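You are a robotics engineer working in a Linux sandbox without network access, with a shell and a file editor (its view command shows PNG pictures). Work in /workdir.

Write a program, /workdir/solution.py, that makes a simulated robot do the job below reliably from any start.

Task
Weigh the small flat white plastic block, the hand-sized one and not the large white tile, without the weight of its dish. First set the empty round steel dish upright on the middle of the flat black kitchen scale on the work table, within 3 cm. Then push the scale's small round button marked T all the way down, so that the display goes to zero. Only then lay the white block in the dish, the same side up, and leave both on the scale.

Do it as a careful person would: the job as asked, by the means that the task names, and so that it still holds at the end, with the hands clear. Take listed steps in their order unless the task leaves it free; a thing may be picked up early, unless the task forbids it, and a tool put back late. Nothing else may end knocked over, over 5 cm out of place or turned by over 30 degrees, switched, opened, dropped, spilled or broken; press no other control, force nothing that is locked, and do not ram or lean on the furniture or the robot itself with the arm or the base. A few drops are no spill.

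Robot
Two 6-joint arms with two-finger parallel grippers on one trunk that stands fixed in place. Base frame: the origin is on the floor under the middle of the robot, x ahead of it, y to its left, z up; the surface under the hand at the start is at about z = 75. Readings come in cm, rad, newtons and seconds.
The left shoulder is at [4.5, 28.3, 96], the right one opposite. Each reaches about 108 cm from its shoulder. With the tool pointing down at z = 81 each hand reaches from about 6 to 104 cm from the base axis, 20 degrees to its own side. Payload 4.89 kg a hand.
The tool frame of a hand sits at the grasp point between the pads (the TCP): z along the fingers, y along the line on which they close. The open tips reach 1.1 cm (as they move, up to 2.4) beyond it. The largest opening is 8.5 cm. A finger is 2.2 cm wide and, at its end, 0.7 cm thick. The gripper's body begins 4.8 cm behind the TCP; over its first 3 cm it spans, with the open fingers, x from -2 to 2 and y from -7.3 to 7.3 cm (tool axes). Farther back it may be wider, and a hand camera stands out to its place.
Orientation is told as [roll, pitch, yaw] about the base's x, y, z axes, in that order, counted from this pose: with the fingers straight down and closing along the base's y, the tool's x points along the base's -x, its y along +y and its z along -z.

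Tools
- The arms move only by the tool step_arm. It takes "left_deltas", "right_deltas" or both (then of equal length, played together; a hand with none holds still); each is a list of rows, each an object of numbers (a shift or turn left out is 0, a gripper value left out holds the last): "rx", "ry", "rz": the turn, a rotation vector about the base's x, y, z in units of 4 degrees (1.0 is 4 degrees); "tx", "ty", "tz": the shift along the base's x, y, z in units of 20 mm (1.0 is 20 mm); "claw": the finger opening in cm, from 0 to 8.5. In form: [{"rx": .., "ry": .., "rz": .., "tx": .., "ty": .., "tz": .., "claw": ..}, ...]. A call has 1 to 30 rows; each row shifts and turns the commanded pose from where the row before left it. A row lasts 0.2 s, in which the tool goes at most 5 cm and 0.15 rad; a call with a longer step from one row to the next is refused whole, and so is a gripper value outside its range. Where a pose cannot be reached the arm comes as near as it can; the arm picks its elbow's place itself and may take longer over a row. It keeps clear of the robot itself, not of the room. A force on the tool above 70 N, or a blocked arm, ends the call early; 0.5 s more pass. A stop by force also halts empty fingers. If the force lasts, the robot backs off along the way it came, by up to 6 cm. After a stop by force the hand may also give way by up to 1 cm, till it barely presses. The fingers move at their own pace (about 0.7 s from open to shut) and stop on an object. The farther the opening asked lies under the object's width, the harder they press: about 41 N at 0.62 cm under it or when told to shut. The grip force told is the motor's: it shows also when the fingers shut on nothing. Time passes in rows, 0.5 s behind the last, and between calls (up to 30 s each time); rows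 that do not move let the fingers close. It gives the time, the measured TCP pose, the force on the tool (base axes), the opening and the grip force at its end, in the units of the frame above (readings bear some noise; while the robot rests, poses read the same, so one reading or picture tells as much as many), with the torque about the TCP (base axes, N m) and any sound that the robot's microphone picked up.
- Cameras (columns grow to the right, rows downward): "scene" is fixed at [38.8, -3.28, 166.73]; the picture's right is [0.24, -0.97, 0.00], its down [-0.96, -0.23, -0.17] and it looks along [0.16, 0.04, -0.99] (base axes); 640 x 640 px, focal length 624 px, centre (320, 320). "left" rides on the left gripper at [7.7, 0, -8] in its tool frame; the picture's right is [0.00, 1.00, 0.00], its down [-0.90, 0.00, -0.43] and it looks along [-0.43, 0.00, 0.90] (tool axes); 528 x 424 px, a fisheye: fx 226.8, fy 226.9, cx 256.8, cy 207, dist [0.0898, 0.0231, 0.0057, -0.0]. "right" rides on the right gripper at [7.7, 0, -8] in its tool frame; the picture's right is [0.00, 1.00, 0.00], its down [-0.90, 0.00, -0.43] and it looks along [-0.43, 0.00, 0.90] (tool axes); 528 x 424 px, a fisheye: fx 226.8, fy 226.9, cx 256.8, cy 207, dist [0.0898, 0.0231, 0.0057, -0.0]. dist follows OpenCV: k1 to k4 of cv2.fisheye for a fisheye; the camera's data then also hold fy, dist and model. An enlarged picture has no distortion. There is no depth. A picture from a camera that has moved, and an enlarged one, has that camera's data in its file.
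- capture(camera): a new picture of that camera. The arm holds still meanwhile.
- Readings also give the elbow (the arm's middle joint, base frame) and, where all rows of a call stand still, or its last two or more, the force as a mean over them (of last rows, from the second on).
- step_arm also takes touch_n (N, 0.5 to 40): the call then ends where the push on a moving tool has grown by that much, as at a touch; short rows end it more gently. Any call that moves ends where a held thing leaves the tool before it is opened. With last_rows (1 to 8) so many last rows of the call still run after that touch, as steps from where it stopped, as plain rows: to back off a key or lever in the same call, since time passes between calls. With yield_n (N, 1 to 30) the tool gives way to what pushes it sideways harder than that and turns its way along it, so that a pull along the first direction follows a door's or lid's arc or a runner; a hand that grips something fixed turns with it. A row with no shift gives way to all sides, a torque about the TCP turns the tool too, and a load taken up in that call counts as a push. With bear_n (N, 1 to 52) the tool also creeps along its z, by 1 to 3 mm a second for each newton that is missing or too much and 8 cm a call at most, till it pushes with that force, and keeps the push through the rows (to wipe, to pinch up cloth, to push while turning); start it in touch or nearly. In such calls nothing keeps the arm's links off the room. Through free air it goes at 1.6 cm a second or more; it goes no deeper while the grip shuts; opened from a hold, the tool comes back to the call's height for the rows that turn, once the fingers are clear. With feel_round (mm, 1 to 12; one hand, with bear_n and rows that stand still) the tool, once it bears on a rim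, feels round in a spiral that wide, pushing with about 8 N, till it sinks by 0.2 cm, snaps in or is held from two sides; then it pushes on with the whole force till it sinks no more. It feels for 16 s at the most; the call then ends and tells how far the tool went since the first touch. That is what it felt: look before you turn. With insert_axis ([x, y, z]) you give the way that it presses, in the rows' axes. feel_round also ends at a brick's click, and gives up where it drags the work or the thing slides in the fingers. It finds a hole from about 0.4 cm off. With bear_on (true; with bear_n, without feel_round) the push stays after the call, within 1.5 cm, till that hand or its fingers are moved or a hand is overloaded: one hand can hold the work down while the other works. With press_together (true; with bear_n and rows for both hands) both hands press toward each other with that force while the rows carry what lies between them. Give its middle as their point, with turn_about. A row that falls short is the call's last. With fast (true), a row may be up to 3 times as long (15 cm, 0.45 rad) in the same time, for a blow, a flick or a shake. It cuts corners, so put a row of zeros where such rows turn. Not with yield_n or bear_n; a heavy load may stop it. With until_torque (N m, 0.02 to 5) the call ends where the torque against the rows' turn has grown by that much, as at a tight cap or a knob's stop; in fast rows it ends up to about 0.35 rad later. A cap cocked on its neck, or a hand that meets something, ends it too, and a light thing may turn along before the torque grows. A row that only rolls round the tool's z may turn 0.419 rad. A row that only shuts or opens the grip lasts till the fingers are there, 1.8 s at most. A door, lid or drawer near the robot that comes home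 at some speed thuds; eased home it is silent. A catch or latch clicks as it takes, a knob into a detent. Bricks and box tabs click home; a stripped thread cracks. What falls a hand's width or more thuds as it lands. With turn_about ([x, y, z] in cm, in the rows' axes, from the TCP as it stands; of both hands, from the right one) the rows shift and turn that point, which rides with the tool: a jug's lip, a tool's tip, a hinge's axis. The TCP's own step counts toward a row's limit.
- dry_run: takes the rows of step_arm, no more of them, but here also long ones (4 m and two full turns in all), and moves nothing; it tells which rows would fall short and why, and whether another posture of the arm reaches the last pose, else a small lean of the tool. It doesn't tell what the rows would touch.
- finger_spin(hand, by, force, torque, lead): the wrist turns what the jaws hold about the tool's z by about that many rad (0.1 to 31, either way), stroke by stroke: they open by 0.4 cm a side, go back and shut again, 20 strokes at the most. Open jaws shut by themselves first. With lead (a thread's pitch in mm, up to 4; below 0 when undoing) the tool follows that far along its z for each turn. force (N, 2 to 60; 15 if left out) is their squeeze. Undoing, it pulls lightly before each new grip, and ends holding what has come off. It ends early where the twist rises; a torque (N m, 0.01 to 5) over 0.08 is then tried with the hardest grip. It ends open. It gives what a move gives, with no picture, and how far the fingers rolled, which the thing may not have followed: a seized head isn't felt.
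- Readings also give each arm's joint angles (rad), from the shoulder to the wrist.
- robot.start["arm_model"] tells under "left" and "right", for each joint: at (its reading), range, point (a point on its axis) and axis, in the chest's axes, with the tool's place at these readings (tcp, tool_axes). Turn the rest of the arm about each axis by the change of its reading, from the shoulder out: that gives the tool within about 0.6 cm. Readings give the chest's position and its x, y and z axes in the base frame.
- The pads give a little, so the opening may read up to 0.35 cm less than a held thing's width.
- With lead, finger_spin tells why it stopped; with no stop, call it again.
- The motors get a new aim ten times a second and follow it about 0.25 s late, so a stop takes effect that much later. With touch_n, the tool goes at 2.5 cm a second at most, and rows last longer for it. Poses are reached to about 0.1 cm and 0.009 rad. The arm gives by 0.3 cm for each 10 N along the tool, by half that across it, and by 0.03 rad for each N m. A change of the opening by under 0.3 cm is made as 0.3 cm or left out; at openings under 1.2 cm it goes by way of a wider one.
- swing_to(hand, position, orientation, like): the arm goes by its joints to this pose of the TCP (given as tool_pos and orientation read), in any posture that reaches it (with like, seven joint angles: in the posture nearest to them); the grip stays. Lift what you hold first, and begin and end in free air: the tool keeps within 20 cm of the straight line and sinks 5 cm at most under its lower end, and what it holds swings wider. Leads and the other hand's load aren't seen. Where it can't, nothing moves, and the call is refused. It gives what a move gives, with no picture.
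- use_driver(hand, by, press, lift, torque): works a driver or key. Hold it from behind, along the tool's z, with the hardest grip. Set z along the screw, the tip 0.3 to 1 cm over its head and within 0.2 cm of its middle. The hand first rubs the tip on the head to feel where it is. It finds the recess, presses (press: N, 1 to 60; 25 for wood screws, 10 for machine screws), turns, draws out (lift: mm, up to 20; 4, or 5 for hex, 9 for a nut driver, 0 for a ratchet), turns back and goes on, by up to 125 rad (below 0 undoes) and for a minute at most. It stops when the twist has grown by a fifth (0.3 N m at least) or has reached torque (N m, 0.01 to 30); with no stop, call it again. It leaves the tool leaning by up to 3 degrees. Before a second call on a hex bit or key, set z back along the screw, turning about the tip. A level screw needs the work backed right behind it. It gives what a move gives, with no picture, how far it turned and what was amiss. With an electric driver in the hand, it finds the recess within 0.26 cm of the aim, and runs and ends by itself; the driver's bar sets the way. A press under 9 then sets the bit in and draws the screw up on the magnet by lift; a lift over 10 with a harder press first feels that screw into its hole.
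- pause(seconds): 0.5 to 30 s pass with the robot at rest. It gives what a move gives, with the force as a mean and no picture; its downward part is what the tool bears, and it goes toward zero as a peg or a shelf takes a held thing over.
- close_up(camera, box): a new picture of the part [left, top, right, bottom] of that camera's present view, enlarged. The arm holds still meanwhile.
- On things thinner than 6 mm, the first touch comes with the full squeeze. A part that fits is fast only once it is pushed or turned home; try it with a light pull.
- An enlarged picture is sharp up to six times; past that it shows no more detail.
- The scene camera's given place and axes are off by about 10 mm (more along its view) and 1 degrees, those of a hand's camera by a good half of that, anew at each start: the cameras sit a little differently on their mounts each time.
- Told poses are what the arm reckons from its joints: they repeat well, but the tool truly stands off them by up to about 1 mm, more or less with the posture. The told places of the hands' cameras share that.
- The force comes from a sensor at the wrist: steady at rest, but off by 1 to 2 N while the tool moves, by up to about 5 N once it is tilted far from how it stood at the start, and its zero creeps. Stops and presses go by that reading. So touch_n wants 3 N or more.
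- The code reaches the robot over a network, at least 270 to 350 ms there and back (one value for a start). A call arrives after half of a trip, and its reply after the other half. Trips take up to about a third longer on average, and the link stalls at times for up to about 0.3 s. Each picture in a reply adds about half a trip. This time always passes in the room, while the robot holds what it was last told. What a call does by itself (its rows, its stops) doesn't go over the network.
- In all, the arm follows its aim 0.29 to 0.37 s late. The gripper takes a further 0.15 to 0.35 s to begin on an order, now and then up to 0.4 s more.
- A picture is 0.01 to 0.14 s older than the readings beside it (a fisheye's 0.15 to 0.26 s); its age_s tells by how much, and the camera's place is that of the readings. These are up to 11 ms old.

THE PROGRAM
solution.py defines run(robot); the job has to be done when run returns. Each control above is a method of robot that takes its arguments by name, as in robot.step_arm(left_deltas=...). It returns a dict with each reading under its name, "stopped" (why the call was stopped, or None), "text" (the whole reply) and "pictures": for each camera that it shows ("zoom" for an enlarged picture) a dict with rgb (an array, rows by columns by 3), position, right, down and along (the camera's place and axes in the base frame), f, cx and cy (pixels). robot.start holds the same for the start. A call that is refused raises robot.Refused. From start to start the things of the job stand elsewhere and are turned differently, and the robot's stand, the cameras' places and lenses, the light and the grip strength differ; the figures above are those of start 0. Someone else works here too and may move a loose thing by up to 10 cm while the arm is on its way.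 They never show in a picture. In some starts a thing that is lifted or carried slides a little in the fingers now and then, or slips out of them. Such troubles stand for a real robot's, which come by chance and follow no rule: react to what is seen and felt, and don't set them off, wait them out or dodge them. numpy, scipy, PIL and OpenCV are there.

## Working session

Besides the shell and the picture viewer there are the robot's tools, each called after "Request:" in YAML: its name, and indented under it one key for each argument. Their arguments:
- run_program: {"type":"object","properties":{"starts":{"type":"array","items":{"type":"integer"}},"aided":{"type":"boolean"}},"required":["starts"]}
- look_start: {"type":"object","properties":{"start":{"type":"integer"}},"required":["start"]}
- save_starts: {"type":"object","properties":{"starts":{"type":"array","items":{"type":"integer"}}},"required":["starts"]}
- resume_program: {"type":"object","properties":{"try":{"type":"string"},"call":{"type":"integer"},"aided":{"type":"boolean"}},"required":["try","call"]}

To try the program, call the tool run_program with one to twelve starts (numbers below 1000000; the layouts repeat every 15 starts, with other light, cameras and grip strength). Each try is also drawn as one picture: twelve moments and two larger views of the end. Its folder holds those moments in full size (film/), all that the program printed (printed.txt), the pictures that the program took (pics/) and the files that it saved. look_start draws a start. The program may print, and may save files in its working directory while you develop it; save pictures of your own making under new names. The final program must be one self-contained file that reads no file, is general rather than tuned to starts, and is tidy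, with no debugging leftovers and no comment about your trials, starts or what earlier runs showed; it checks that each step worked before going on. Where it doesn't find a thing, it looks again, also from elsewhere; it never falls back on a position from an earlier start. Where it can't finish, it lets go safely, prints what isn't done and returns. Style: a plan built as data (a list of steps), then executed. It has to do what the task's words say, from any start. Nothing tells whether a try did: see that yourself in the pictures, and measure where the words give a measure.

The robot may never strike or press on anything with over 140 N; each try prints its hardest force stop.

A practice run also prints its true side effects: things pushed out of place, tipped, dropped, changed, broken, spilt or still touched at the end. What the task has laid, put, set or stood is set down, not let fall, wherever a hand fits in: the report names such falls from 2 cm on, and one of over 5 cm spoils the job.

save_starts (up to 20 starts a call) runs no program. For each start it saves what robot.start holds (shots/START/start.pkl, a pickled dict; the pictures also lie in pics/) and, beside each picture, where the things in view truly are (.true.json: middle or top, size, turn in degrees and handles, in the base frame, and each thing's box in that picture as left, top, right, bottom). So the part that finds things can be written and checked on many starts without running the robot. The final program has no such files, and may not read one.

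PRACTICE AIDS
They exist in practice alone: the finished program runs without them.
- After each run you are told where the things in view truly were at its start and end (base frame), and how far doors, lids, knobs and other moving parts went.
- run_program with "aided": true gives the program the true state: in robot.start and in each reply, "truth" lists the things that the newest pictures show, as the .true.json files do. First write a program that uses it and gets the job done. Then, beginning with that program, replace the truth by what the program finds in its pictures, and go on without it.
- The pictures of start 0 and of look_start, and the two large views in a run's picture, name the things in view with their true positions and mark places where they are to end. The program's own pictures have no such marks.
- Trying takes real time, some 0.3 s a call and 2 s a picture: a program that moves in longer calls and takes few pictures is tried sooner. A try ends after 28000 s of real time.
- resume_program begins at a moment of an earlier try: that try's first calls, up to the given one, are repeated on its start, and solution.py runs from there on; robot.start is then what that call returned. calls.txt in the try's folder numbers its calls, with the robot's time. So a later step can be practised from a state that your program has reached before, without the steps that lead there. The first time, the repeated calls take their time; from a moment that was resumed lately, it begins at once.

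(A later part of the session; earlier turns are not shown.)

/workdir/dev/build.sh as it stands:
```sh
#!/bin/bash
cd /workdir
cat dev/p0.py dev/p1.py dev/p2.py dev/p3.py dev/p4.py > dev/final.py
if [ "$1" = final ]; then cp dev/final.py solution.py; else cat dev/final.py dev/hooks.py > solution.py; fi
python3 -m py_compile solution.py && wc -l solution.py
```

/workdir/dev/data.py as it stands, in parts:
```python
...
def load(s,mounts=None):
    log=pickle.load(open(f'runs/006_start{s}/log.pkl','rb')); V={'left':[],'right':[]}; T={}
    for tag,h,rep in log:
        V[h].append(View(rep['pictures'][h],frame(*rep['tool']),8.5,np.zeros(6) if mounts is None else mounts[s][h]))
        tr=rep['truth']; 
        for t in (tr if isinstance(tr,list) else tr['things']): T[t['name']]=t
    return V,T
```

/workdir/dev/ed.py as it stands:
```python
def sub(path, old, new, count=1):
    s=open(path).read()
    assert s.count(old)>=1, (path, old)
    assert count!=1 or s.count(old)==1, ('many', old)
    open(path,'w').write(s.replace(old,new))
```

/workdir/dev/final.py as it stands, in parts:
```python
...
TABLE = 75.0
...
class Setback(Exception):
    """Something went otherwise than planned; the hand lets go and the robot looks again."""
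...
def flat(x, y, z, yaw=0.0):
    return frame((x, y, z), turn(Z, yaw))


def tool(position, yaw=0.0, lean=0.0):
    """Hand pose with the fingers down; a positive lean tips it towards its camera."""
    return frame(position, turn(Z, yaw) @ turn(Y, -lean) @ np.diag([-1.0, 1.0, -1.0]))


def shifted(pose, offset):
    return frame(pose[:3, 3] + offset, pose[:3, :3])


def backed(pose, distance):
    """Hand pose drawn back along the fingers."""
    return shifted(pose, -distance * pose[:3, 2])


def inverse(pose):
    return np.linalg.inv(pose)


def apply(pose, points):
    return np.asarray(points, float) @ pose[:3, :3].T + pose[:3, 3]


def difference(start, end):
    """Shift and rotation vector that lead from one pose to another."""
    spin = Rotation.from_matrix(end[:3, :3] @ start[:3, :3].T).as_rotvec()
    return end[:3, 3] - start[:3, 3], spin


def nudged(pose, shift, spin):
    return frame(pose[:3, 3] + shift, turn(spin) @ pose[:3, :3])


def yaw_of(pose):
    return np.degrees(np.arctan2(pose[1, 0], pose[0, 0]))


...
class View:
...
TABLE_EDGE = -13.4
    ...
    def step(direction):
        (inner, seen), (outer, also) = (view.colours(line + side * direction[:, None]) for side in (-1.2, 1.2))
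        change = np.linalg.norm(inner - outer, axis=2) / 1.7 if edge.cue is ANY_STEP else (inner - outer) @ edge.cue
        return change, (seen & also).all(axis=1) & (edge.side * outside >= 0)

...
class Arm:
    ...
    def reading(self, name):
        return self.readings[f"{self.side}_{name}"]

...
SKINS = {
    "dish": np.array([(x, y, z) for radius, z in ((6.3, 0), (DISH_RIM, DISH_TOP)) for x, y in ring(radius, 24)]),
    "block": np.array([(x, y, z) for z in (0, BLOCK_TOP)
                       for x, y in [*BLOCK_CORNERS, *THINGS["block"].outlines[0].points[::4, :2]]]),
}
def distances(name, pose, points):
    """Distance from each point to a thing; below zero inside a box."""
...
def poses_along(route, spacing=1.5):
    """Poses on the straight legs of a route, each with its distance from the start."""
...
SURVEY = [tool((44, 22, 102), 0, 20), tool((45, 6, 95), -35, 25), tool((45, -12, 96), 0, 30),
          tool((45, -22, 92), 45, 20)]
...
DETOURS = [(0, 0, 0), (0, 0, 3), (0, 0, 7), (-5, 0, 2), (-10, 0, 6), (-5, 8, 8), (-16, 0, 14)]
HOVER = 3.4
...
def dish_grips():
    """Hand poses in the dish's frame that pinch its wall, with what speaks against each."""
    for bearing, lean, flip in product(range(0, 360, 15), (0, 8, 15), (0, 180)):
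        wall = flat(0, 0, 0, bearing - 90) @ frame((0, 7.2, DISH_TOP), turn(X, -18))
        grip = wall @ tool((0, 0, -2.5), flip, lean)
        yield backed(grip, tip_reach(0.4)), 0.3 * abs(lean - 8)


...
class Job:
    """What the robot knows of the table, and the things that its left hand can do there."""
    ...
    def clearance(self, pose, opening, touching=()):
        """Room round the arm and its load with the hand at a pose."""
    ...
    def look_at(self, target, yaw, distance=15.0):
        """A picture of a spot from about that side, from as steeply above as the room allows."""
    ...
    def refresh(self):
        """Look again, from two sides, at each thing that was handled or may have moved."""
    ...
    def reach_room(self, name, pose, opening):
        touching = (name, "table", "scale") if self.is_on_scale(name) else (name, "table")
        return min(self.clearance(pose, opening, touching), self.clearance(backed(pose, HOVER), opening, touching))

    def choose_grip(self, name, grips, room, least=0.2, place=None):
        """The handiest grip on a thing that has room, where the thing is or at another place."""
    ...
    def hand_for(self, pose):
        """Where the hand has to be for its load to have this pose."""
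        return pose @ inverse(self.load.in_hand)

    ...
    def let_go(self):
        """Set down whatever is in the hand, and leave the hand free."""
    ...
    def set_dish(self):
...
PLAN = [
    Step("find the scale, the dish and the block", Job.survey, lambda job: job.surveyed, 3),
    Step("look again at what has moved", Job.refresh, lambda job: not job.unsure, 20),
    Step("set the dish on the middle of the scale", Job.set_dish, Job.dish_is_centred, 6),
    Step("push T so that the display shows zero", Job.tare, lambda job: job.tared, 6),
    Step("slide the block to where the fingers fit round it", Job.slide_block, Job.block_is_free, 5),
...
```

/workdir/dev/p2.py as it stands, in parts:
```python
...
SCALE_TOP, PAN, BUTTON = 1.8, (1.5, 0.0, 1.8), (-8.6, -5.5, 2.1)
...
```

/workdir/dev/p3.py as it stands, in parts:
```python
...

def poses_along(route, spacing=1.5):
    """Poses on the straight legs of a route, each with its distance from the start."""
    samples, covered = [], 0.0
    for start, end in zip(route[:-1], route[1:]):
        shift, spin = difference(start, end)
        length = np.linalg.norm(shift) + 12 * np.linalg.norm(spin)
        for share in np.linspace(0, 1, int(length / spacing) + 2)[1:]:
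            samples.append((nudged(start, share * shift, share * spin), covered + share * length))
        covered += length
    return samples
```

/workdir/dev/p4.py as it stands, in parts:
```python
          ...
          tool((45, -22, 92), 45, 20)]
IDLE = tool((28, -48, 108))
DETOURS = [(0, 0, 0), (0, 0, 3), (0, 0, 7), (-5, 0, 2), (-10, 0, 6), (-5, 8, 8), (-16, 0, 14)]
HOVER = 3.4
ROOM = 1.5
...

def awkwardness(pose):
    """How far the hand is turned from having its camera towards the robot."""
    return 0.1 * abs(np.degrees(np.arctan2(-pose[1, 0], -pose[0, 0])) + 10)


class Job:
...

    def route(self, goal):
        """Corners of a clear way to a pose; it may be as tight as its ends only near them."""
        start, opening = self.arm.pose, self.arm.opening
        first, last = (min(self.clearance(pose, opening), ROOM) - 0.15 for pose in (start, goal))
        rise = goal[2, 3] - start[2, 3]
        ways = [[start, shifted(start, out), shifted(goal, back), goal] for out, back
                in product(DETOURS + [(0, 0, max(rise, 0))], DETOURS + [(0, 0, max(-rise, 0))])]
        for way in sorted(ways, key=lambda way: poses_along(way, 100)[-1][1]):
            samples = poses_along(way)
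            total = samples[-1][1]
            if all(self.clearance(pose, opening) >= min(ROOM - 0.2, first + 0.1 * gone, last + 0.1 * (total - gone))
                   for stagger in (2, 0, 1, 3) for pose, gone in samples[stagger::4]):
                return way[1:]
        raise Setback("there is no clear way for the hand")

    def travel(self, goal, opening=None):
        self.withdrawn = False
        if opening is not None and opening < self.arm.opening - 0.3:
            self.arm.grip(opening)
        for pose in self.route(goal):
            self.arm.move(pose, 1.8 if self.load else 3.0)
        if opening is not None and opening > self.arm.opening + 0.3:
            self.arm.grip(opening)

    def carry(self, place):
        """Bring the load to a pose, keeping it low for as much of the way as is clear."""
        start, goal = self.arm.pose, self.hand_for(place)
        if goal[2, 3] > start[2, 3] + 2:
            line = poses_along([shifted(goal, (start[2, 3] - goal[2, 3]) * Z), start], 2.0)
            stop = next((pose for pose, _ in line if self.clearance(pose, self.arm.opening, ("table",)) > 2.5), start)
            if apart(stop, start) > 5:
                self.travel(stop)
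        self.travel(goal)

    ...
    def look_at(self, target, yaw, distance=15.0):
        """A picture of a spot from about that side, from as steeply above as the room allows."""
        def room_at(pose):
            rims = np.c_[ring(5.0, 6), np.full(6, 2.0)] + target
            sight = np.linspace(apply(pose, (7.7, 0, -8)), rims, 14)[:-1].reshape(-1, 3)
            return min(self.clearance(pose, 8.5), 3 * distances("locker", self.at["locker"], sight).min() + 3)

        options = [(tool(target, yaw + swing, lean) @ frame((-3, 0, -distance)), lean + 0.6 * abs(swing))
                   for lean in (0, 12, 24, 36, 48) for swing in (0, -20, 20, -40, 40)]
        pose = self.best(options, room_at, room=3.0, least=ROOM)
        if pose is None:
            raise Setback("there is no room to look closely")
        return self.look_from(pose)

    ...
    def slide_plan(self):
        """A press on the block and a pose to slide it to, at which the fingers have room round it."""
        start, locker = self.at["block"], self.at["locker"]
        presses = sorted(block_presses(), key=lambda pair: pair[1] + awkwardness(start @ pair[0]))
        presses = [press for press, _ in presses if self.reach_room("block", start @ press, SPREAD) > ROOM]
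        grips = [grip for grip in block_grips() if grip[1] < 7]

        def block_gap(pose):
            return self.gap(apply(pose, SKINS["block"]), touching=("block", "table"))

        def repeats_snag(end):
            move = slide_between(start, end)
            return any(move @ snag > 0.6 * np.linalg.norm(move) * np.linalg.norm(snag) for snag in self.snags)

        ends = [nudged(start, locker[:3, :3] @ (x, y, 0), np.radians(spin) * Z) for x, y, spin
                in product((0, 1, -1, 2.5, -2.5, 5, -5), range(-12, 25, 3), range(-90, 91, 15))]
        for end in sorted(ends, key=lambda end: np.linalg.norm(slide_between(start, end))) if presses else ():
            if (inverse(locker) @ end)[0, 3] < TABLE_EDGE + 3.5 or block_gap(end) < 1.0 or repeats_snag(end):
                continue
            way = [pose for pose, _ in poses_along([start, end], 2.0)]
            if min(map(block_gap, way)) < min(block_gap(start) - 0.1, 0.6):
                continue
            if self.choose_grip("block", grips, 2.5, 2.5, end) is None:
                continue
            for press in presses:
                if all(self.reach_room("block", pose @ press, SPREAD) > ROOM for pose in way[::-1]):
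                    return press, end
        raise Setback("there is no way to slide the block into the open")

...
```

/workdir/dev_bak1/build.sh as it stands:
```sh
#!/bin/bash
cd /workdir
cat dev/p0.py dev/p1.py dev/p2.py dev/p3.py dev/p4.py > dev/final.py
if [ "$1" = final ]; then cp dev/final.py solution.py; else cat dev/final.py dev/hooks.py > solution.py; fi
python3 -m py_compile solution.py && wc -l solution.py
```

View /workdir/runs/012_start45/film.png

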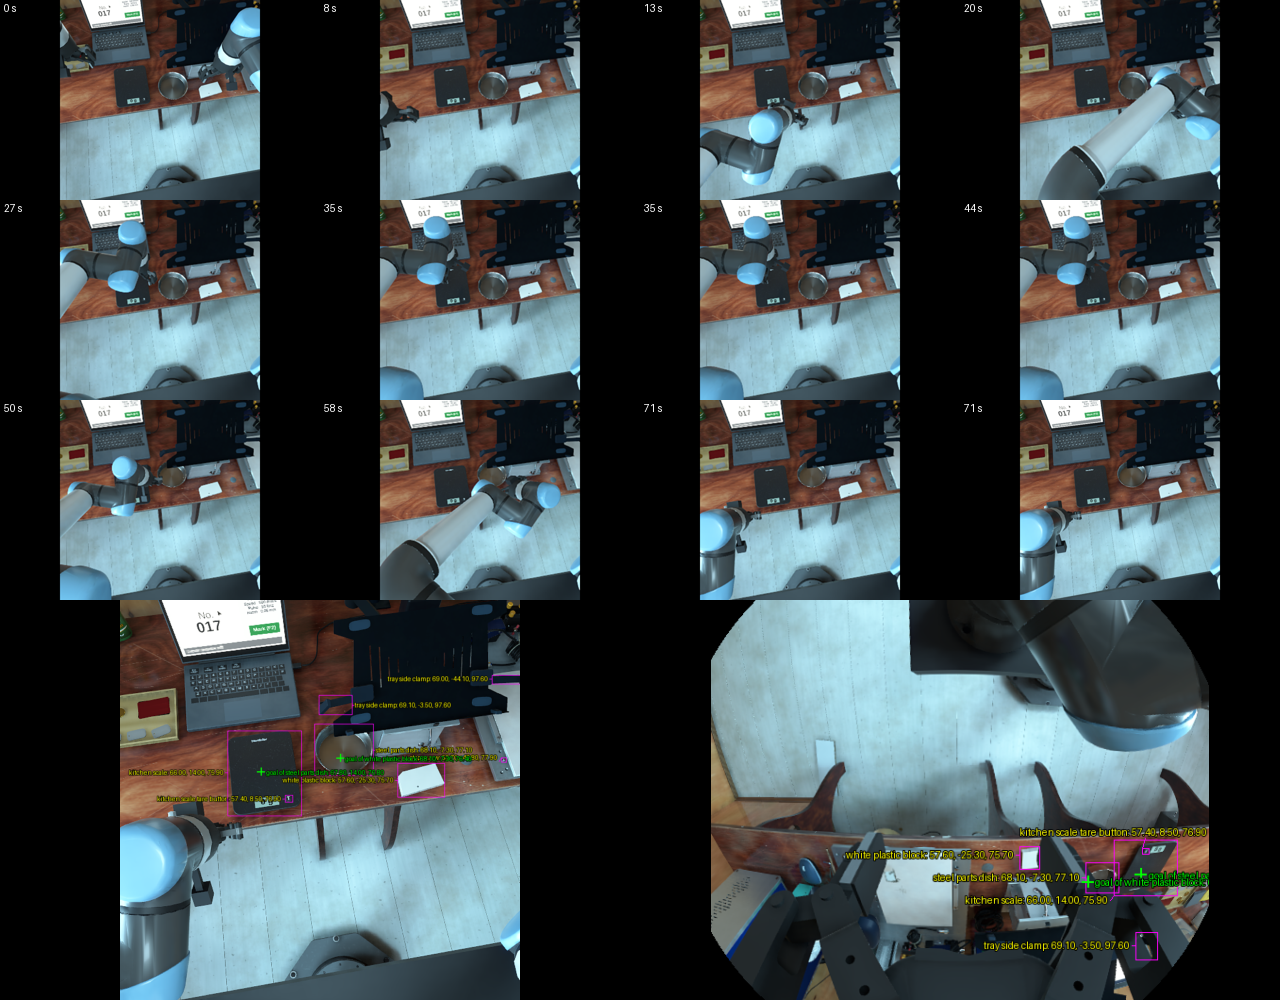

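```bash
cd /workdir && cat dev/t8.py; python3 - <<'EOF'
import re,glob,pickle,numpy as np
# how were things moved so far
for d in sorted(glob.glob('runs/0*_start*')):
    try: L=pickle.load(open(d+'/log.pkl','rb'))['log']
    except Exception: continue
    for n in ('steel parts dish','white plastic block','kitchen scale'):
        prev=None
        for e in L:
            t=e['truth'].get(n)
            if t is None: continue
            c=np.array(t['centre'])
            if prev is not None and abs(c[2]-prev[2])<.1 and np.linalg.norm(c-prev)>1.5 and not e['load']:
                print(d[5:],n,e['n'],prev,(c-prev).round(1),'rel scale',(c-e['truth']['kitchen scale']['centre']).round(1), pt['yaw'],t['yaw'])
            prev=c; pt=t
EOF
```

```text
import pickle,time,json,glob
exec(open('dev/final.py').read())
np.set_printoptions(precision=1,suppress=True,linewidth=200)
def rpy(p): return np.degrees(Rotation.from_matrix(p[:3,:3]@np.diag([-1.,1,-1])).as_euler('xyz')).round()
class R: Refused=Exception
for s in range(15):
    r=R(); r.start=pickle.load(open(f'shots/{s}/start.pkl','rb')); T={}
    for f in glob.glob(f'shots/{s}/**/*.true.json',recursive=True):
        d=json.load(open(f)); d=d if isinstance(d,list) else d['things']
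        for t in d: T[t['name']]=t
    j=Job(r); sc=np.array(T['kitchen scale']['centre']); b=T['white plastic block']
    j.at=dict(scale=flat(*sc[:2],75),dish=flat(*T['steel parts dish']['centre'][:2],75),block=flat(*b['centre'][:2],75,b['yaw']-2.7),locker=flat(sc[0]-66+65.7,sc[1]-14-24.5,75)); j.at['table']=j.at['locker']
    t=time.time(); print(s,'survey',[int(max(-9,j.clearance(p,8.5))) for p in SURVEY],end=' ')
    g=j.choose_grip('dish',dish_grips(),room=2.0); p=j.at['dish']@g; print('dish',g[:3,3],rpy(p),round(j.reach_room('dish',p,3),1),end=' ')
    j.at['dish']=j.over_pan(j.at['dish'])
    if not j.block_is_free():
        pr,end=j.slide_plan(); print('slide',rpy(j.at['block']@pr),difference(j.at['block'],end)[0][:2],round(np.degrees(difference(j.at['block'],end)[1][2])),end=' '); j.at['block']=end
    g=j.choose_grip('block',block_grips(),2.5); p=j.at['block']@g; print('grip',g[:3,3],rpy(p),round(j.reach_room('block',p,8),1),'%.1fs'%(time.time()-t))
007_start0 steel parts dish 21 [61.6 -6.7 77.1] [5.1 3.4 0. ] rel scale [  0.7 -17.3   1.2] 178.0 178.0
008_start0 white plastic block 59 [ 57.6 -25.3  75.7] [ 0.2 12.1  0. ] rel scale [ -8.2 -27.2  -0.2] 10.0 11.0
009_start0 white plastic block 83 [ 57.2 -25.5  75.7] [-0.8  2.9  0. ] rel scale [ -9.6 -36.6  -0.2] 14.0 27.0
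009_start1 steel parts dish 21 [65.5  5.  77.1] [8.9 0.1 0. ] rel scale [  3.4 -18.9   1.2] -90.0 -92.0
009_start3 white plastic block 70 [ 56.8 -23.3  75.7] [ 0.1 -3.1  0. ] rel scale [ -9.1 -40.4  -0.2] -28.0 -42.0
009_start6 steel parts dish 22 [64.4 -1.4 77.1] [8.8 0.5 0. ] rel scale [  7.2 -19.9   1.2] -176.0 180.0
009_start7 steel parts dish 22 [69.1  5.3 77.1] [6.1 0.4 0. ] rel scale [  4.2 -18.3   1.2] -166.0 -172.0
011_start30 steel parts dish 21 [61.6 -6.7 77.1] [7.4 2.6 0. ] rel scale [  3.  -18.1   1.2] 178.0 174.0
011_start33 white plastic block 50 [ 57.2 -23.4  75.7] [1.4 9.3 0. ] rel scale [ -7.4 -28.1  -0.2] -23.0 -22.0
011_start38 steel parts dish 21 [77.1 -4.6 77.1] [-8.7 -1.9  0. ] rel scale [ -2.6 -20.5   1.2] 1.0 0.0
011_start39 white plastic block 59 [ 58.5 -15.1  75.7] [-2.4  0.2  0. ] rel scale [ -9.9 -38.9  -0.2] -13.0 -42.0
011_start43 white plastic block 59 [ 50.  -31.9  75.7] [1.  2.8 0. ] rel scale [-10.  -43.1  -0.2] 0.0 -14.0
012_start45 steel parts dish 21 [61.6 -6.7 77.1] [ 6.5 -0.6  0. ] rel scale [  2.1 -21.3   1.2] 178.0 179.0
012_start50 white plastic block 51 [ 56.6 -16.2  75.7] [ 1.8 -5.3  0. ] rel scale [ -7.6 -40.5  -0.2] 87.0 87.0
012_start51 steel parts dish 22 [64.4 -1.4 77.1] [ 7.1 -0.8  0. ] rel scale [  5.5 -21.2   1.2] -176.0 -176.0
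012_start54 white plastic block 59 [ 58.5 -15.1  75.7] [-2.  -0.2  0. ] rel scale [ -9.5 -39.3  -0.2] -13.0 -42.0
```

```bash
cd /workdir && cat > dev/mock.py <<'EOF'
import pickle,time,json,glob,sys
exec(open('dev/final.py').read())
np.set_printoptions(precision=1,suppress=True,linewidth=200)
def rpy(p): return np.degrees(Rotation.from_matrix(p[:3,:3]@np.diag([-1.,1,-1])).as_euler('xyz')).round()
class R: Refused=Exception
class Dummy:
    def hide(s,p): pass
class MArm(Arm):
    _pose=None; _open=8.5; job=None
    @property
    def pose(s): return s._pose
    @property
    def opening(s): return s._open
    def move(s,goal,stride=3.0):
        s.job.trail.append((s._pose,goal,s._open,s.job.load,dict(s.job.truth))); s._pose=goal
    def feel(s,goal,force,stride=.3):
        if force==6.0: s.move(goal); return False
        s.move(backed(goal,0.8)); return True
    def bear(s,force,shift=(0,0,0),spin=(0,0,0)):
        new=nudged(s._pose,shift,spin)
        if force==8.0: s.job.truth['block']=flat(*(p:=new@inverse(s._pose)@s.job.truth['block'])[:2,3],TABLE,yaw_of(p))
        s.move(new)
    def grip(s,o): s._open={0.0:0.4,5.0:6.1}.get(o,o)
def layout(s):
    T={}
    for f in glob.glob(f'shots/{s}/**/*.true.json',recursive=True):
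        d=json.load(open(f)); d=d if isinstance(d,list) else d['things']
        for t in d: T[t['name']]=t
    sc=np.array(T['kitchen scale']['centre']); b=T['white plastic block']
    at=dict(scale=flat(*sc[:2],75),dish=flat(*T['steel parts dish']['centre'][:2],75),block=flat(*b['centre'][:2],75,b['yaw']-2.7),locker=flat(sc[0]-66+65.7,sc[1]-14-24.5,75)); at['table']=at['locker']
    return at
class MJob(Job):
    def __init__(j,s,moved=None):
        r=R(); r.start=pickle.load(open(f'shots/{s}/start.pkl','rb')); Job.__init__(j,r)
        j.arm=MArm(r,'left',dict(r.start)); j.arm.job=j; j.truth=layout(s); j.moved=dict(moved or {}); j.trail=[]; j.notes=[]
    def survey(j):
        j.at=dict(j.truth); j.arm._pose=SURVEY[3]
        for yaw,d in ((-60,16),(0,10),(60,16)): j.look_at(apply(j.at['scale'],(-2,-4,0)),yaw,d)
        j.surveyed=True
    def look(j): return Dummy()
    def search(j,name,views,area=None): return j.truth[name]
    def recognise(j,name,view):
        if name in j.moved: j.truth[name]=j.moved.pop(name); j.unsure.add(name); raise Setback('moved')
        return j.truth[name]
    def check_load(j): j.at[j.load.name]=j.arm.pose@j.load.in_hand; return Dummy()
    def lower(j,pose,leeway): j.arm.move(j.hand_for(pose)); return 0
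    def release(j):
        n=j.load.name; j.truth[n]=j.arm.pose@j.load.in_hand; Job.release(j)
fit=lambda *a,**k:(None,1.0)
shows_zero=lambda *a:True
def mrun(job):
    tried=Counter()
    while step:=next((st for st in PLAN if not st.done(job)),None):
        if tried[step.aim]==min(step.tries,3 if step.tries<10 else 20): return False
        tried[step.aim]+=1
        try: getattr(job,step.action.__name__)()
        except Setback as e:
            if str(e)!='moved': job.notes.append((step.action.__name__,str(e)))
            for a in (job.return_load,job.let_go):
                try: a()
                except Setback as e: job.notes.append((a.__name__,str(e)))
    return True
def free(at,name,pose,gap=0.3):
    """could someone have put the thing there?"""
    if name=='scale': pts=np.array([(x,y,z) for x in np.linspace(-11,11,12) for y in np.linspace(-8.5,8.5,9) for z in (.3,1.8)])
    else: pts=SKINS[name]+[0,0,.1]
    P=apply(pose,pts)
    if name!='dish' and (np.linalg.norm(P[:,:2]-at['dish'][:2,3],axis=1)<6.5+gap).any(): return False
    if (inverse(at['locker'])@pose)[0,3]<TABLE_EDGE+{'dish':4,'block':2.5,'scale':7}[name]: return False
    return min(distances(n,p,P).min() for n,p in at.items() if n not in (name,'table'))>gap
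EOF
cat > dev/t16.py <<'EOF'
exec(open('dev/mock.py').read())
for s,d in ((0,(68.1,-7.3)),(6,(71.5,-2.2))):
    j=MJob(s,{'dish':flat(*d,75)}); t=time.time(); print(mrun(j),j.notes,time.time()-t)
    g=j.choose_grip('dish',dish_grips(),room=2.0); p=j.at['dish']@g; print('dish',g[:3,3],p[:3,3],rpy(p),j.reach_room('dish',p,3))
    h=backed(p,HOVER); print(j.clearance(h,3),j.clearance(j.arm.pose,3),j.arm.pose[:3,3],rpy(j.arm.pose))
    for d in DETOURS: print(d,np.array([j.clearance(q,3) for q,_ in poses_along([h,shifted(h,d)])]))
    t=time.time(); [j.clearance(h,3) for _ in range(100)]; print((time.time()-t)*10,'ms')
EOF
python3 dev/t16.py
```

```text
False [('set_dish', 'there is no clear way for the hand'), ('set_dish', 'there is no clear way for the hand')] 2.582348346710205
dish [3.  6.5 4. ] [71.1 -0.8 79. ] [-19. -14. -25.] 0.5360206004816244
0.5360206004816244 4.863609669768813 [56.1 -9.9 88.9] [  0. -36.  30.]
(0, 0, 0) [0.5]
(0, 0, 3) [-0.3 -1.3 -1.5]
(0, 0, 7) [-0.7 -1.5 -1.5 -1.5 -1.5]
(-5, 0, 2) [ 0.2 -0.   0.5  0.5]
(-10, 0, 6) [-0.  -0.3  0.5  0.5  0.5  0.8  1.5  2.6]
(-5, 8, 8) [-0.   0.3  1.2  2.1  3.   3.8  4.7  5.6  6.6]
(-16, 0, 14) [-0.2 -0.8  0.2  0.5  0.5  0.4  0.6  1.3  2.2  2.9  3.9  4.9  5.8  6.6  7.5]
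1.1972689628601074 ms
False [('set_dish', 'there is no clear way for the hand'), ('set_dish', 'there is no clear way for the hand')] 2.523826837539673
dish [4.6 5.5 4. ] [76.1  3.3 79. ] [-19. -14. -40.] 1.1444991018514985
1.1444991018514985 3.8466473396236913 [58.1 -2.5 88.9] [  0. -36.  10.]
(0, 0, 0) [1.1]
(0, 0, 3) [ 0.3 -0.3 -0.4]
(0, 0, 7) [ 0.  -0.4 -0.4 -0.4 -0.4]
(-5, 0, 2) [ 0.3 -0.3 -0.8 -1.3]
(-10, 0, 6) [ 0.  -0.8 -1.5 -1.7 -1.5 -0.7 -0.7 -0.7]
(-5, 8, 8) [0.3 0.2 1.  1.8 2.6 3.4 4.2 5.  5.8]
(-16, 0, 14) [-0.1 -1.2 -1.7 -1.7 -1.8 -1.7 -1.  -0.9 -0.7 -0.6 -0.1  0.3  1.3  2.3  2.8]
1.37833833694458 ms
```

```bash
cd /workdir && cp -r dev dev_bak2 && grep -n "poses_along" dev/p*.py && python3 - <<'EOF'
import sys; sys.path.insert(0,'dev')
from ed import sub
s=open('dev/p3.py').read()
i=s.index('def poses_along')
s=s[:i]+'''def span(start, end):
    """Length of the way between two poses; a turn counts as the way of a point 12 cm off its axis."""
    shift, spin = difference(start, end)
    return np.linalg.norm(shift) + 12 * np.linalg.norm(spin)


def poses_along(start, end, spacing=1.5):
    """Poses on the straight way from one pose to another, without the first."""
    shift, spin = difference(start, end)
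    shares = np.linspace(0, 1, int(span(start, end) / spacing) + 2)[1:]
    return [nudged(start, share * shift, share * spin) for share in shares]
'''
open('dev/p3.py','w').write(s)
s=open('dev/p4.py').read()
i=s.index('    def route(self, goal):'); k=s.index('    def travel(self')
s=s[:i]+'''    def route(self, goal):
        """Corners of a clear way to a pose; it may be as tight as its ends only near them."""
        start, opening = self.arm.pose, self.arm.opening
        ends = [(end, min(self.clearance(end, opening), ROOM) - 0.15) for end in (start, goal)]
        shifts = DETOURS + [(0, 0, abs(goal[2, 3] - start[2, 3]))]
        stops = [shifted(end, shift) for end in (start, goal) for shift in shifts]
        last = len(shifts)

        def has_room(pose):
            found = self.clearance(pose, opening)
            return found >= ROOM - 0.2 or any(found >= room + 0.1 * span(pose, end) for end, room in ends)

        @lru_cache(maxsize=None)
        def is_clear(first, second):
            poses = poses_along(stops[first], stops[second])
            return all(has_room(pose) for stagger in (2, 0, 1, 3) for pose in poses[stagger::4])

        ways = np.array([(0, out, last + back, last) for out, back in product(range(last), repeat=2)])
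        lengths = np.linalg.norm(np.diff(np.array(stops)[ways, :3, 3], axis=1), axis=2).sum(axis=1)
        for _, out, back, _ in ways[np.argsort(lengths, kind="stable")]:
            if is_clear(0, out) and is_clear(last, back) and is_clear(out, back):
                return stops[out], stops[back], goal
        raise Setback("there is no clear way for the hand")

'''+s[k:]
open('dev/p4.py','w').write(s)
sub('dev/p4.py','DETOURS = [(0, 0, 0), (0, 0, 3), (0, 0, 7), (-5, 0, 2), (-10, 0, 6), (-5, 8, 8), (-16, 0, 14)]','DETOURS = list(product((0, -5, -10, -16), (0, 7, -7), (0, 3, 7, 14)))')
sub('dev/p4.py','''            line = poses_along([shifted(goal, (start[2, 3] - goal[2, 3]) * Z), start], 2.0)
            stop = next((pose for pose, _ in line if self''','''            line = poses_along(shifted(goal, (start[2, 3] - goal[2, 3]) * Z), start, 2.0)
            stop = next((pose for pose in line if self''')
sub('dev/p4.py','way = [pose for pose, _ in poses_along([start, end], 2.0)]','way = poses_along(start, end, 2.0)')
EOF
dev/build.sh; cat > dev/fuzz.py <<'EOF'
exec(open('dev/mock.py').read())
from multiprocessing import Pool
def one(a):
    name,k=a; rng=np.random.default_rng(k); s=k%15; at=layout(s); moved={}
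    for _ in range(300):
        ang=rng.uniform(0,2*np.pi); d=rng.uniform(4,10)
        p=nudged(at[name],(d*np.cos(ang),d*np.sin(ang),0),np.radians(rng.uniform(-10,10))*Z)
        chk=dict(at)
        if name=='block': chk['dish']=flat(*apply(at['scale'],PAN))
        if free(chk,name,p): moved={name:p}; break
    j=MJob(s,moved); t=time.time(); ok=mrun(j)
    rel=(inverse(at['locker'])@p); 
    return name,k,ok,j.notes,time.time()-t,rel[:2,3]+[65.7,-24.5],round(yaw_of(rel)),bool(moved)
if __name__=='__main__':
    n=0;bad=0;T=[]
    for name,k,ok,notes,t,pos,yaw,m in Pool(2).imap(one,[(sys.argv[1],k) for k in range(int(sys.argv[2]),int(sys.argv[3]))]):
        n+=1; bad+=not ok; T.append(t)
        if notes or not ok or not m: print(name,k,'L',k%15,ok,m,pos,yaw,'%.0fs'%t,notes[:2],flush=True)
    print(bad,'of',n,'time',np.mean(T),np.max(T))
EOF
OMP_NUM_THREADS=1 OPENBLAS_NUM_THREADS=1 python3 dev/fuzz.py dish 0 90
```

```text
dev/p3.py:177:def poses_along(route, spacing=1.5):
dev/p4.py:102:        for way in sorted(ways, key=lambda way: poses_along(way, 100)[-1][1]):
dev/p4.py:103:            samples = poses_along(way)
dev/p4.py:123:            line = poses_along([shifted(goal, (start[2, 3] - goal[2, 3]) * Z), start], 2.0)
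dev/p4.py:400:            way = [pose for pose, _ in poses_along([start, end], 2.0)]
1204 solution.py
dish 9 L 9 False True [61.6 -2.9] -9 32s [('set_dish', 'there is no clear way for the hand'), ('set_dish', 'there is no clear way for the hand')]
dish 24 L 9 False True [60.6 -5.9] 1 32s [('set_dish', 'there is no clear way for the hand'), ('set_dish', 'there is no clear way for the hand')]
dish 34 L 4 False True [74.8 -5.1] -5 1s [('refresh', 'there is no room to look closely'), ('refresh', 'there is no room to look closely')]
dish 39 L 9 False True [60.8 -5.7] -7 32s [('set_dish', 'there is no clear way for the hand'), ('set_dish', 'there is no clear way for the hand')]
dish 54 L 9 False True [64.  -7.7] -1 32s [('set_dish', 'there is no clear way for the hand'), ('set_dish', 'there is no clear way for the hand')]
dish 69 L 9 False True [61.7 -9.1] 7 33s [('set_dish', 'there is no clear way for the hand'), ('set_dish', 'there is no clear way for the hand')]
dish 82 L 7 False True [73.2 -4.8] -6 1s [('refresh', 'there is no room to look closely'), ('refresh', 'there is no room to look closely')]
dish 84 L 9 False True [63.  -2.7] -3 33s [('set_dish', 'there is no clear way for the hand'), ('set_dish', 'there is no clear way for the hand')]
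8 of 90 time 3.747948924700419 33.06048512458801
```

```bash
cd /workdir && cat > dev/t16.py <<'EOF'
exec(open('dev/mock.py').read())
s=9; at=layout(s); print({k:v[:3,3] for k,v in at.items()})
j=MJob(s,{'dish':flat(61.6,7.1,75)}); t=time.time(); j.survey()
try: j.set_dish()
except Setback as e: print(e); j.let_go()
j.refresh()
try: j.set_dish()
except Setback as e: print(e)
print(j.load is None, j.arm.pose[:3,3],rpy(j.arm.pose),j.clearance(j.arm.pose,j.arm.opening))
g=j.choose_grip('dish',dish_grips(),room=2.0); p=j.at['dish']@g; print('dish',g[:3,3],p[:3,3],rpy(p),j.reach_room('dish',p,3))
h=backed(p,HOVER); print(j.clearance(h,3))
for n in j.at: print(n,j.clearance(h,3,[m for m in j.at if m!=n]))
EOF
python3 dev/t16.py
```

```text
{'scale': array([66., 24., 75.]), 'dish': array([68. ,  4.4, 75. ]), 'block': array([ 58.5, -15.1,  75. ]), 'locker': array([ 65.7, -14.5,  75. ]), 'table': array([ 65.7, -14.5,  75. ])}
there is no clear way for the hand
there is no clear way for the hand
True [65.5 22.6 91. ] [ 0.  0. 60.] 6.151464257651479
dish [-5.9  4.1  4. ] [62.1  8.5 79. ] [  19.  -14. -125.] 1.2669608687453127
1.2669608687453127
scale 5.2832192439942585
dish 1.4773733761806795
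block 17.672626324044735
locker 1.2669608687453127
table 4.155479646589091
```

```bash
cd /workdir && cat >> dev/t16.py <<'EOF'
for d in DETOURS[1:]:
    c=np.array([j.clearance(q,3) for q in poses_along(h,shifted(h,d))])
    if c.min()>1.1: print(d,c)
a=shifted(j.arm.pose,(-16,7,14)); b=shifted(h,(-16,7,14))
print(np.array([j.clearance(q,3) for q in poses_along(a,b)])); print([rpy(q) for q in poses_along(a,b,8)])
print(j.arm.limits, j.arm.reading('joint angles'))
EOF
python3 dev/t16.py | tail -n +11
```

```text
table 4.155479646589091
(0, 7, 0) [1.1 1.2 1.9 2.4 2.4]
(0, 7, 3) [1.6 2.1 2.8 3.8 4.7 5.4]
(0, 7, 7) [1.3 1.9 2.7 3.6 4.4 5.3 6.1]
(-5, 0, 0) [1.2 1.1 1.7 2.5]
(-5, 0, 3) [1.2 1.4 2.1 3. ]
(-5, 0, 7) [1.1 1.1 1.4 1.8 2.4 3.3]
(-5, 7, 3) [1.5 2.1 3.1 4.2 4.5 4.9 5.4]
(-5, 7, 7) [1.8 2.6 3.6 4.5 5.4 6.4 7.5 8.6]
(-5, 7, 14) [1.5 2.1 2.7 3.2 4.  4.7 5.5 6.3 7.1 8.1 9. ]
(-10, 0, 0) [1.1 1.2 2.  3.1 4.2 4.2 4.3]
(-10, 0, 3) [1.3 1.6 2.4 3.6 4.8 5.9 7.1]
(-10, 0, 7) [1.2 1.3 1.8 2.6 3.5 4.4 5.3 6.2 7.3]
(-10, 0, 14) [1.1 1.1 1.4 1.8 2.4 3.3 4.  4.7 5.6 6.4 7.3 8.4]
(-10, 7, 3) [1.4 2.  3.1 4.1 4.2 4.4 5.1 5.8 6.6]
(-10, 7, 7) [ 1.8  2.5  3.5  4.5  5.7  6.6  7.3  8.2  9.2 10.2]
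(-10, 7, 14) [ 1.7  2.2  2.7  3.5  4.3  5.2  6.1  7.   8.   8.9  9.9 11.  12.2]
(-16, 0, 0) [1.1 1.2 2.1 3.2 4.2 4.2 4.3 4.9 5.4 5.9 6.6]
(-16, 0, 3) [1.3 1.6 2.5 3.7 4.9 5.8 6.2 6.9 7.8 8.4 9.2]
(-16, 0, 7) [ 1.3  1.5  2.2  3.3  4.4  5.5  6.6  7.7  8.9 10.2 11.5 12.8]
(-16, 0, 14) [ 1.2  1.2  1.7  2.4  3.3  4.2  5.1  6.1  7.2  8.3  9.3 10.5 11.6 12.8 14. ]
(-16, 7, 3) [1.3 1.9 3.  4.2 4.2 4.6 5.4 6.1 6.7 7.5 8.4 9.2]
(-16, 7, 7) [ 1.6  2.3  3.4  4.5  5.5  6.   6.8  7.8  8.8  9.6 10.5 11.5 12.6]
(-16, 7, 14) [ 1.6  2.1  3.   3.9  4.9  5.9  7.1  8.3  9.5 10.7 11.9 13.1 14.3 15.5 16.8]
[22.9 22.7 22.5 22.3 22.2 21.5 20.7 20.  19.3 18.7 18.1 17.6 17.2 16.8 16.5 16.3 16.2 16.1 16.1 16.2 16.3 16.5 -inf -inf -inf -inf 18.3 18.  17.8 17.6 17.4 17.2 17.1 16.9 16.9 16.8]
[array([ 4.,  3., 85.]), array([  9.,   4., 110.]), array([ 14.,   3., 135.]), array([ 18.,   0., 160.]), array([  20.,   -4., -175.]), array([  21.,  -10., -150.]), array([  19.,  -14., -125.])]
[[-3.   3. ]
 [-1.7  2. ]
 [ 0.   2.9]
 [-1.2  4.8]
 [-3.   3. ]
 [-3.1  3.1]] [-0.058, 0.07, 0.0, 1.712, 1.782, 1.571, -0.058]
```

```bash
cd /workdir && python3 - <<'EOF'
import sys; sys.path.insert(0,'dev')
from ed import sub
sub('dev/p4.py','''    def route(self, goal):
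        """Corners of a clear way to a pose; it may be as tight as its ends only near them."""
        start, opening = self.arm.pose, self.arm.opening
''','''    def route(self, start, goal):
        """Corners of a clear way between two poses, as tight as its ends only near them; or None."""
        opening = self.arm.opening
''')
sub('dev/p4.py','''                return stops[out], stops[back], goal
        raise Setback("there is no clear way for the hand")
''','''                return [stops[out], stops[back], goal]
        return None

    def way_to(self, goal):
        """A clear way from here; a wide turn is made in the open, and the way round that the wrist allows."""
        start = self.arm.pose
        if abs(heading(goal) - heading(start)) < 150 and (way := self.route(start, goal)):
            return way
        for hub in HUBS:
            if (out := self.route(start, hub)) and (back := self.route(hub, goal)):
                return out + back
        raise Setback("there is no clear way for the hand")
''')
sub('dev/p4.py','for pose in self.route(goal):','for pose in self.way_to(goal):')
sub('dev/p4.py','''def awkwardness(pose):
    """How far the hand is turned from having its camera towards the robot."""
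    return 0.1 * abs(np.degrees(np.arctan2(-pose[1, 0], -pose[0, 0])) + 10)
''','''def heading(pose):
    """How far the hand is turned from having its camera towards its shoulder."""
    return np.degrees(np.arctan2(-pose[1, 0], -pose[0, 0])) + 10


def awkwardness(pose):
    return 0.1 * abs(heading(pose))
''')
sub('dev/p4.py','''IDLE = tool((28, -48, 108))
''','''HUBS = [tool((46, 8, 90), -10, 10), tool((44, 22, 98), -10, 10)]
IDLE = tool((28, -48, 108))
''')
sub('dev/p4.py','for lean in (0, 12, 24, 36, 48) for swing in (0, -20, 20, -40, 40)]','for lean in range(0, 61, 12) for swing in range(-80, 81, 20)]')
EOF
dev/build.sh; OMP_NUM_THREADS=1 OPENBLAS_NUM_THREADS=1 python3 dev/fuzz.py dish 0 240
```

```text
1219 solution.py
0 of 240 time 2.0717050900061924 5.555084466934204
```

```bash
cd /workdir && python3 - <<'EOF'
import sys; sys.path.insert(0,'dev')
from ed import sub
sub('dev/fuzz.py','''    rel=(inverse''','''    worst=(9,)
    for i,(a,b,o,load,tr) in enumerate(j.trail):
        j.at={'locker':tr['locker']}; j.load=load if load and load.name=='dish' else None
        for q in poses_along(a,b,1.0):
            c=j.clearance(q,o)
            if c<worst[0]: worst=(round(float(c),1),i,q[:3,3],rpy(q),load and load.name)
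    if worst[0]<LIM: j.notes.append(worst)
    rel=(inverse''')
sub('dev/fuzz.py','def one(a):','LIM=float(sys.argv[4]) if len(sys.argv)>4 else 0.9\ndef one(a):')
EOF
OMP_NUM_THREADS=1 OPENBLAS_NUM_THREADS=1 python3 dev/fuzz.py dish 0 150
```

```text
dish 1 L 1 True True [66.1 -6.9] -2 2s [(0.6, 24, array([64.5,  0.3, 82.6]), array([ 19., -14., -66.]), 'dish')]
dish 10 L 10 True True [67.  -6.5] 7 5s [(0.1, 23, array([67.5,  0.6, 82.6]), array([-19., -14.,  -4.]), 'dish')]
dish 15 L 0 True True [68.7 -4.6] -7 3s [(0.7, 25, array([72.5,  1.4, 82.6]), array([-19., -14., -32.]), 'dish')]
dish 16 L 1 True True [68.4 -5.8] -7 2s [(0.3, 23, array([75.5, 11.1, 82.6]), array([-19., -14., -17.]), 'dish')]
dish 18 L 3 True True [68.8 -3.7] 3 3s [(0.8, 23, array([74.4,  0.8, 82.6]), array([-19., -14., -52.]), 'dish')]
dish 27 L 12 True True [ 58.8 -11.5] -8 2s [(0.4, 24, array([ 55.7, -12.9,  82.6]), array([ 18.,  -8., -25.]), 'dish')]
dish 31 L 1 True True [64.1 -7.5] 3 2s [(0.7, 23, array([63. , -1.2, 82.6]), array([ 18.,  -8., -59.]), 'dish')]
dish 37 L 7 True True [68.5 -5.2] -6 2s [(0.5, 24, array([75.5, 11.6, 82.6]), array([-19., -14., -17.]), 'dish')]
dish 41 L 11 True True [68.8 -7.4] -7 2s [(-0.2, 24, array([72.6,  8.6, 82.6]), array([-19., -14., -33.]), 'dish')]
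dish 42 L 12 True True [ 59.2 -10.2] 10 2s [(0.8, 23, array([ 56.4, -11.8,  79.9]), array([ 18.,  -8., -23.]), 'dish')]
dish 43 L 13 True True [60.3 -9.2] -10 3s [(0.4, 23, array([ 52.1, -15.6,  79.9]), array([ 18.,  -8., -27.]), 'dish')]
dish 46 L 1 True True [64.2 -7.5] -5 2s [(0.5, 23, array([63.5, -1.9, 79.9]), array([ 18.,  -8., -52.]), 'dish')]
dish 50 L 5 True True [65.8 -5.9] 3 2s [(0.8, 24, array([59.2,  3.5, 82.6]), array([-19., -14.,  68.]), 'dish')]
dish 51 L 6 True True [69.7 -6.7] -2 3s [(-0.1, 24, array([72.9,  4.7, 82.6]), array([-19., -14., -27.]), 'dish')]
dish 54 L 9 True True [64.  -7.7] -1 4s [(0.4, 27, array([58.6, -2.5, 79.9]), array([ 18.,  -8., -48.]), 'dish')]
dish 56 L 11 True True [59.9 -9.1] 10 2s [(0.7, 23, array([57.1, -5.6, 79.9]), array([ 18.,  -8., -23.]), 'dish')]
dish 57 L 12 True True [ 58.  -12.1] 7 2s [(0.4, 24, array([ 54.8, -13.6,  82.6]), array([ 18.,  -8., -26.]), 'dish')]
dish 61 L 1 True True [70.2 -5.1] -6 2s [(0.5, 29, array([77.2, 11.8, 82.6]), array([-19., -14., -16.]), 'dish')]
dish 63 L 3 True True [67.5 -5.5] 0 3s [(0.5, 23, array([66.9,  1.7, 82.6]), array([-19., -14.,   4.]), 'dish')]
dish 69 L 9 True True [61.7 -9.1] 7 4s [(0.4, 28, array([57.1, -4.5, 82.6]), array([ 18.,  -8., -40.]), 'dish')]
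dish 70 L 10 True True [70.2 -6.9] -1 6s [(-0.3, 24, array([75.1, -1.7, 82.6]), array([-18.,  -8., -43.]), 'dish')]
dish 76 L 1 True True [59.7 -9.4] -4 2s [(0.6, 23, array([62.1, -6.1, 82.6]), array([ 18.,  -8., -21.]), 'dish')]
dish 79 L 4 True True [69.5 -7.4] 8 3s [(-0.4, 24, array([74.7,  2.5, 82.6]), array([-19., -14., -47.]), 'dish')]
dish 80 L 5 True True [60.2 -9.1] -9 1s [(0.6, 23, array([59.1,  3. , 79.9]), array([-18.,  -8.,   8.]), 'dish')]
dish 90 L 0 True True [66.4 -6.7] 7 3s [(0.3, 25, array([59.6, -4.4, 82.6]), array([-19., -14.,  71.]), 'dish')]
dish 91 L 1 True True [ 57.9 -11.8] -2 2s [(0.8, 25, array([59.1, -6.8, 82.6]), array([ 18.,  -8., -34.]), 'dish')]
dish 92 L 2 True True [62.1 -7.9] -3 2s [(0.8, 25, array([62.9, -8.8, 82.6]), array([ 18.,  -8., -35.]), 'dish')]
dish 93 L 3 True True [67.7 -5.7] -1 3s [(0.4, 23, array([67.2,  1.5, 82.6]), array([-19., -14.,   4.]), 'dish')]
dish 97 L 7 True True [69.1 -5.4] 5 2s [(0.4, 24, array([76.6, 11.3, 82.6]), array([-19., -14., -20.]), 'dish')]
dish 101 L 11 True True [66.3 -7.1] 6 2s [(0.4, 24, array([59.5,  5.2, 82.6]), array([-19., -14.,  70.]), 'dish')]
dish 112 L 7 True True [68.5 -4.2] 0 2s [(0.8, 24, array([78.2, 11.3, 82.6]), array([-19., -14., -40.]), 'dish')]
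dish 116 L 11 True True [67.2 -7.1] 2 2s [(-0.4, 24, array([70. ,  9.5, 82.6]), array([-19., -14., -23.]), 'dish')]
dish 117 L 12 True True [ 58.7 -11.9] -6 1s [(0.4, 23, array([ 55.7, -13.5,  79.9]), array([ 18.,  -8., -24.]), 'dish')]
dish 122 L 2 True True [69.4 -7.2] 3 2s [(-0.2, 25, array([77.2,  4.4, 82.6]), array([-19., -14., -23.]), 'dish')]
dish 124 L 4 True True [71.1 -5.7] 4 3s [(0.6, 24, array([76.7,  3.9, 82.6]), array([-19., -14., -51.]), 'dish')]
dish 132 L 12 True True [64.5 -7.1] 5 1s [(0.8, 23, array([58.5, -6. , 79.9]), array([ 18.,  -8., -57.]), 'dish')]
dish 133 L 13 True True [69.8 -6.8] -3 3s [(0.2, 24, array([69.7, -1.5, 82.6]), array([-19., -14., -43.]), 'dish')]
dish 134 L 14 True True [70.4 -6.9] 1 3s [(-0.0, 24, array([75.1,  3.5, 82.6]), array([-18.,  -8., -42.]), 'dish')]
dish 135 L 0 True True [66.9 -7.1] -6 3s [(-0.3, 24, array([60.1, -9.4, 82.6]), array([ 19., -14., -71.]), 'dish')]
dish 147 L 12 True True [69.4 -6.5] 3 2s [(-0.3, 23, array([75.1,  2.9, 82.6]), array([-19., -14., -53.]), 'dish')]
0 of 150 time 2.5829735231399535 5.849974870681763
```

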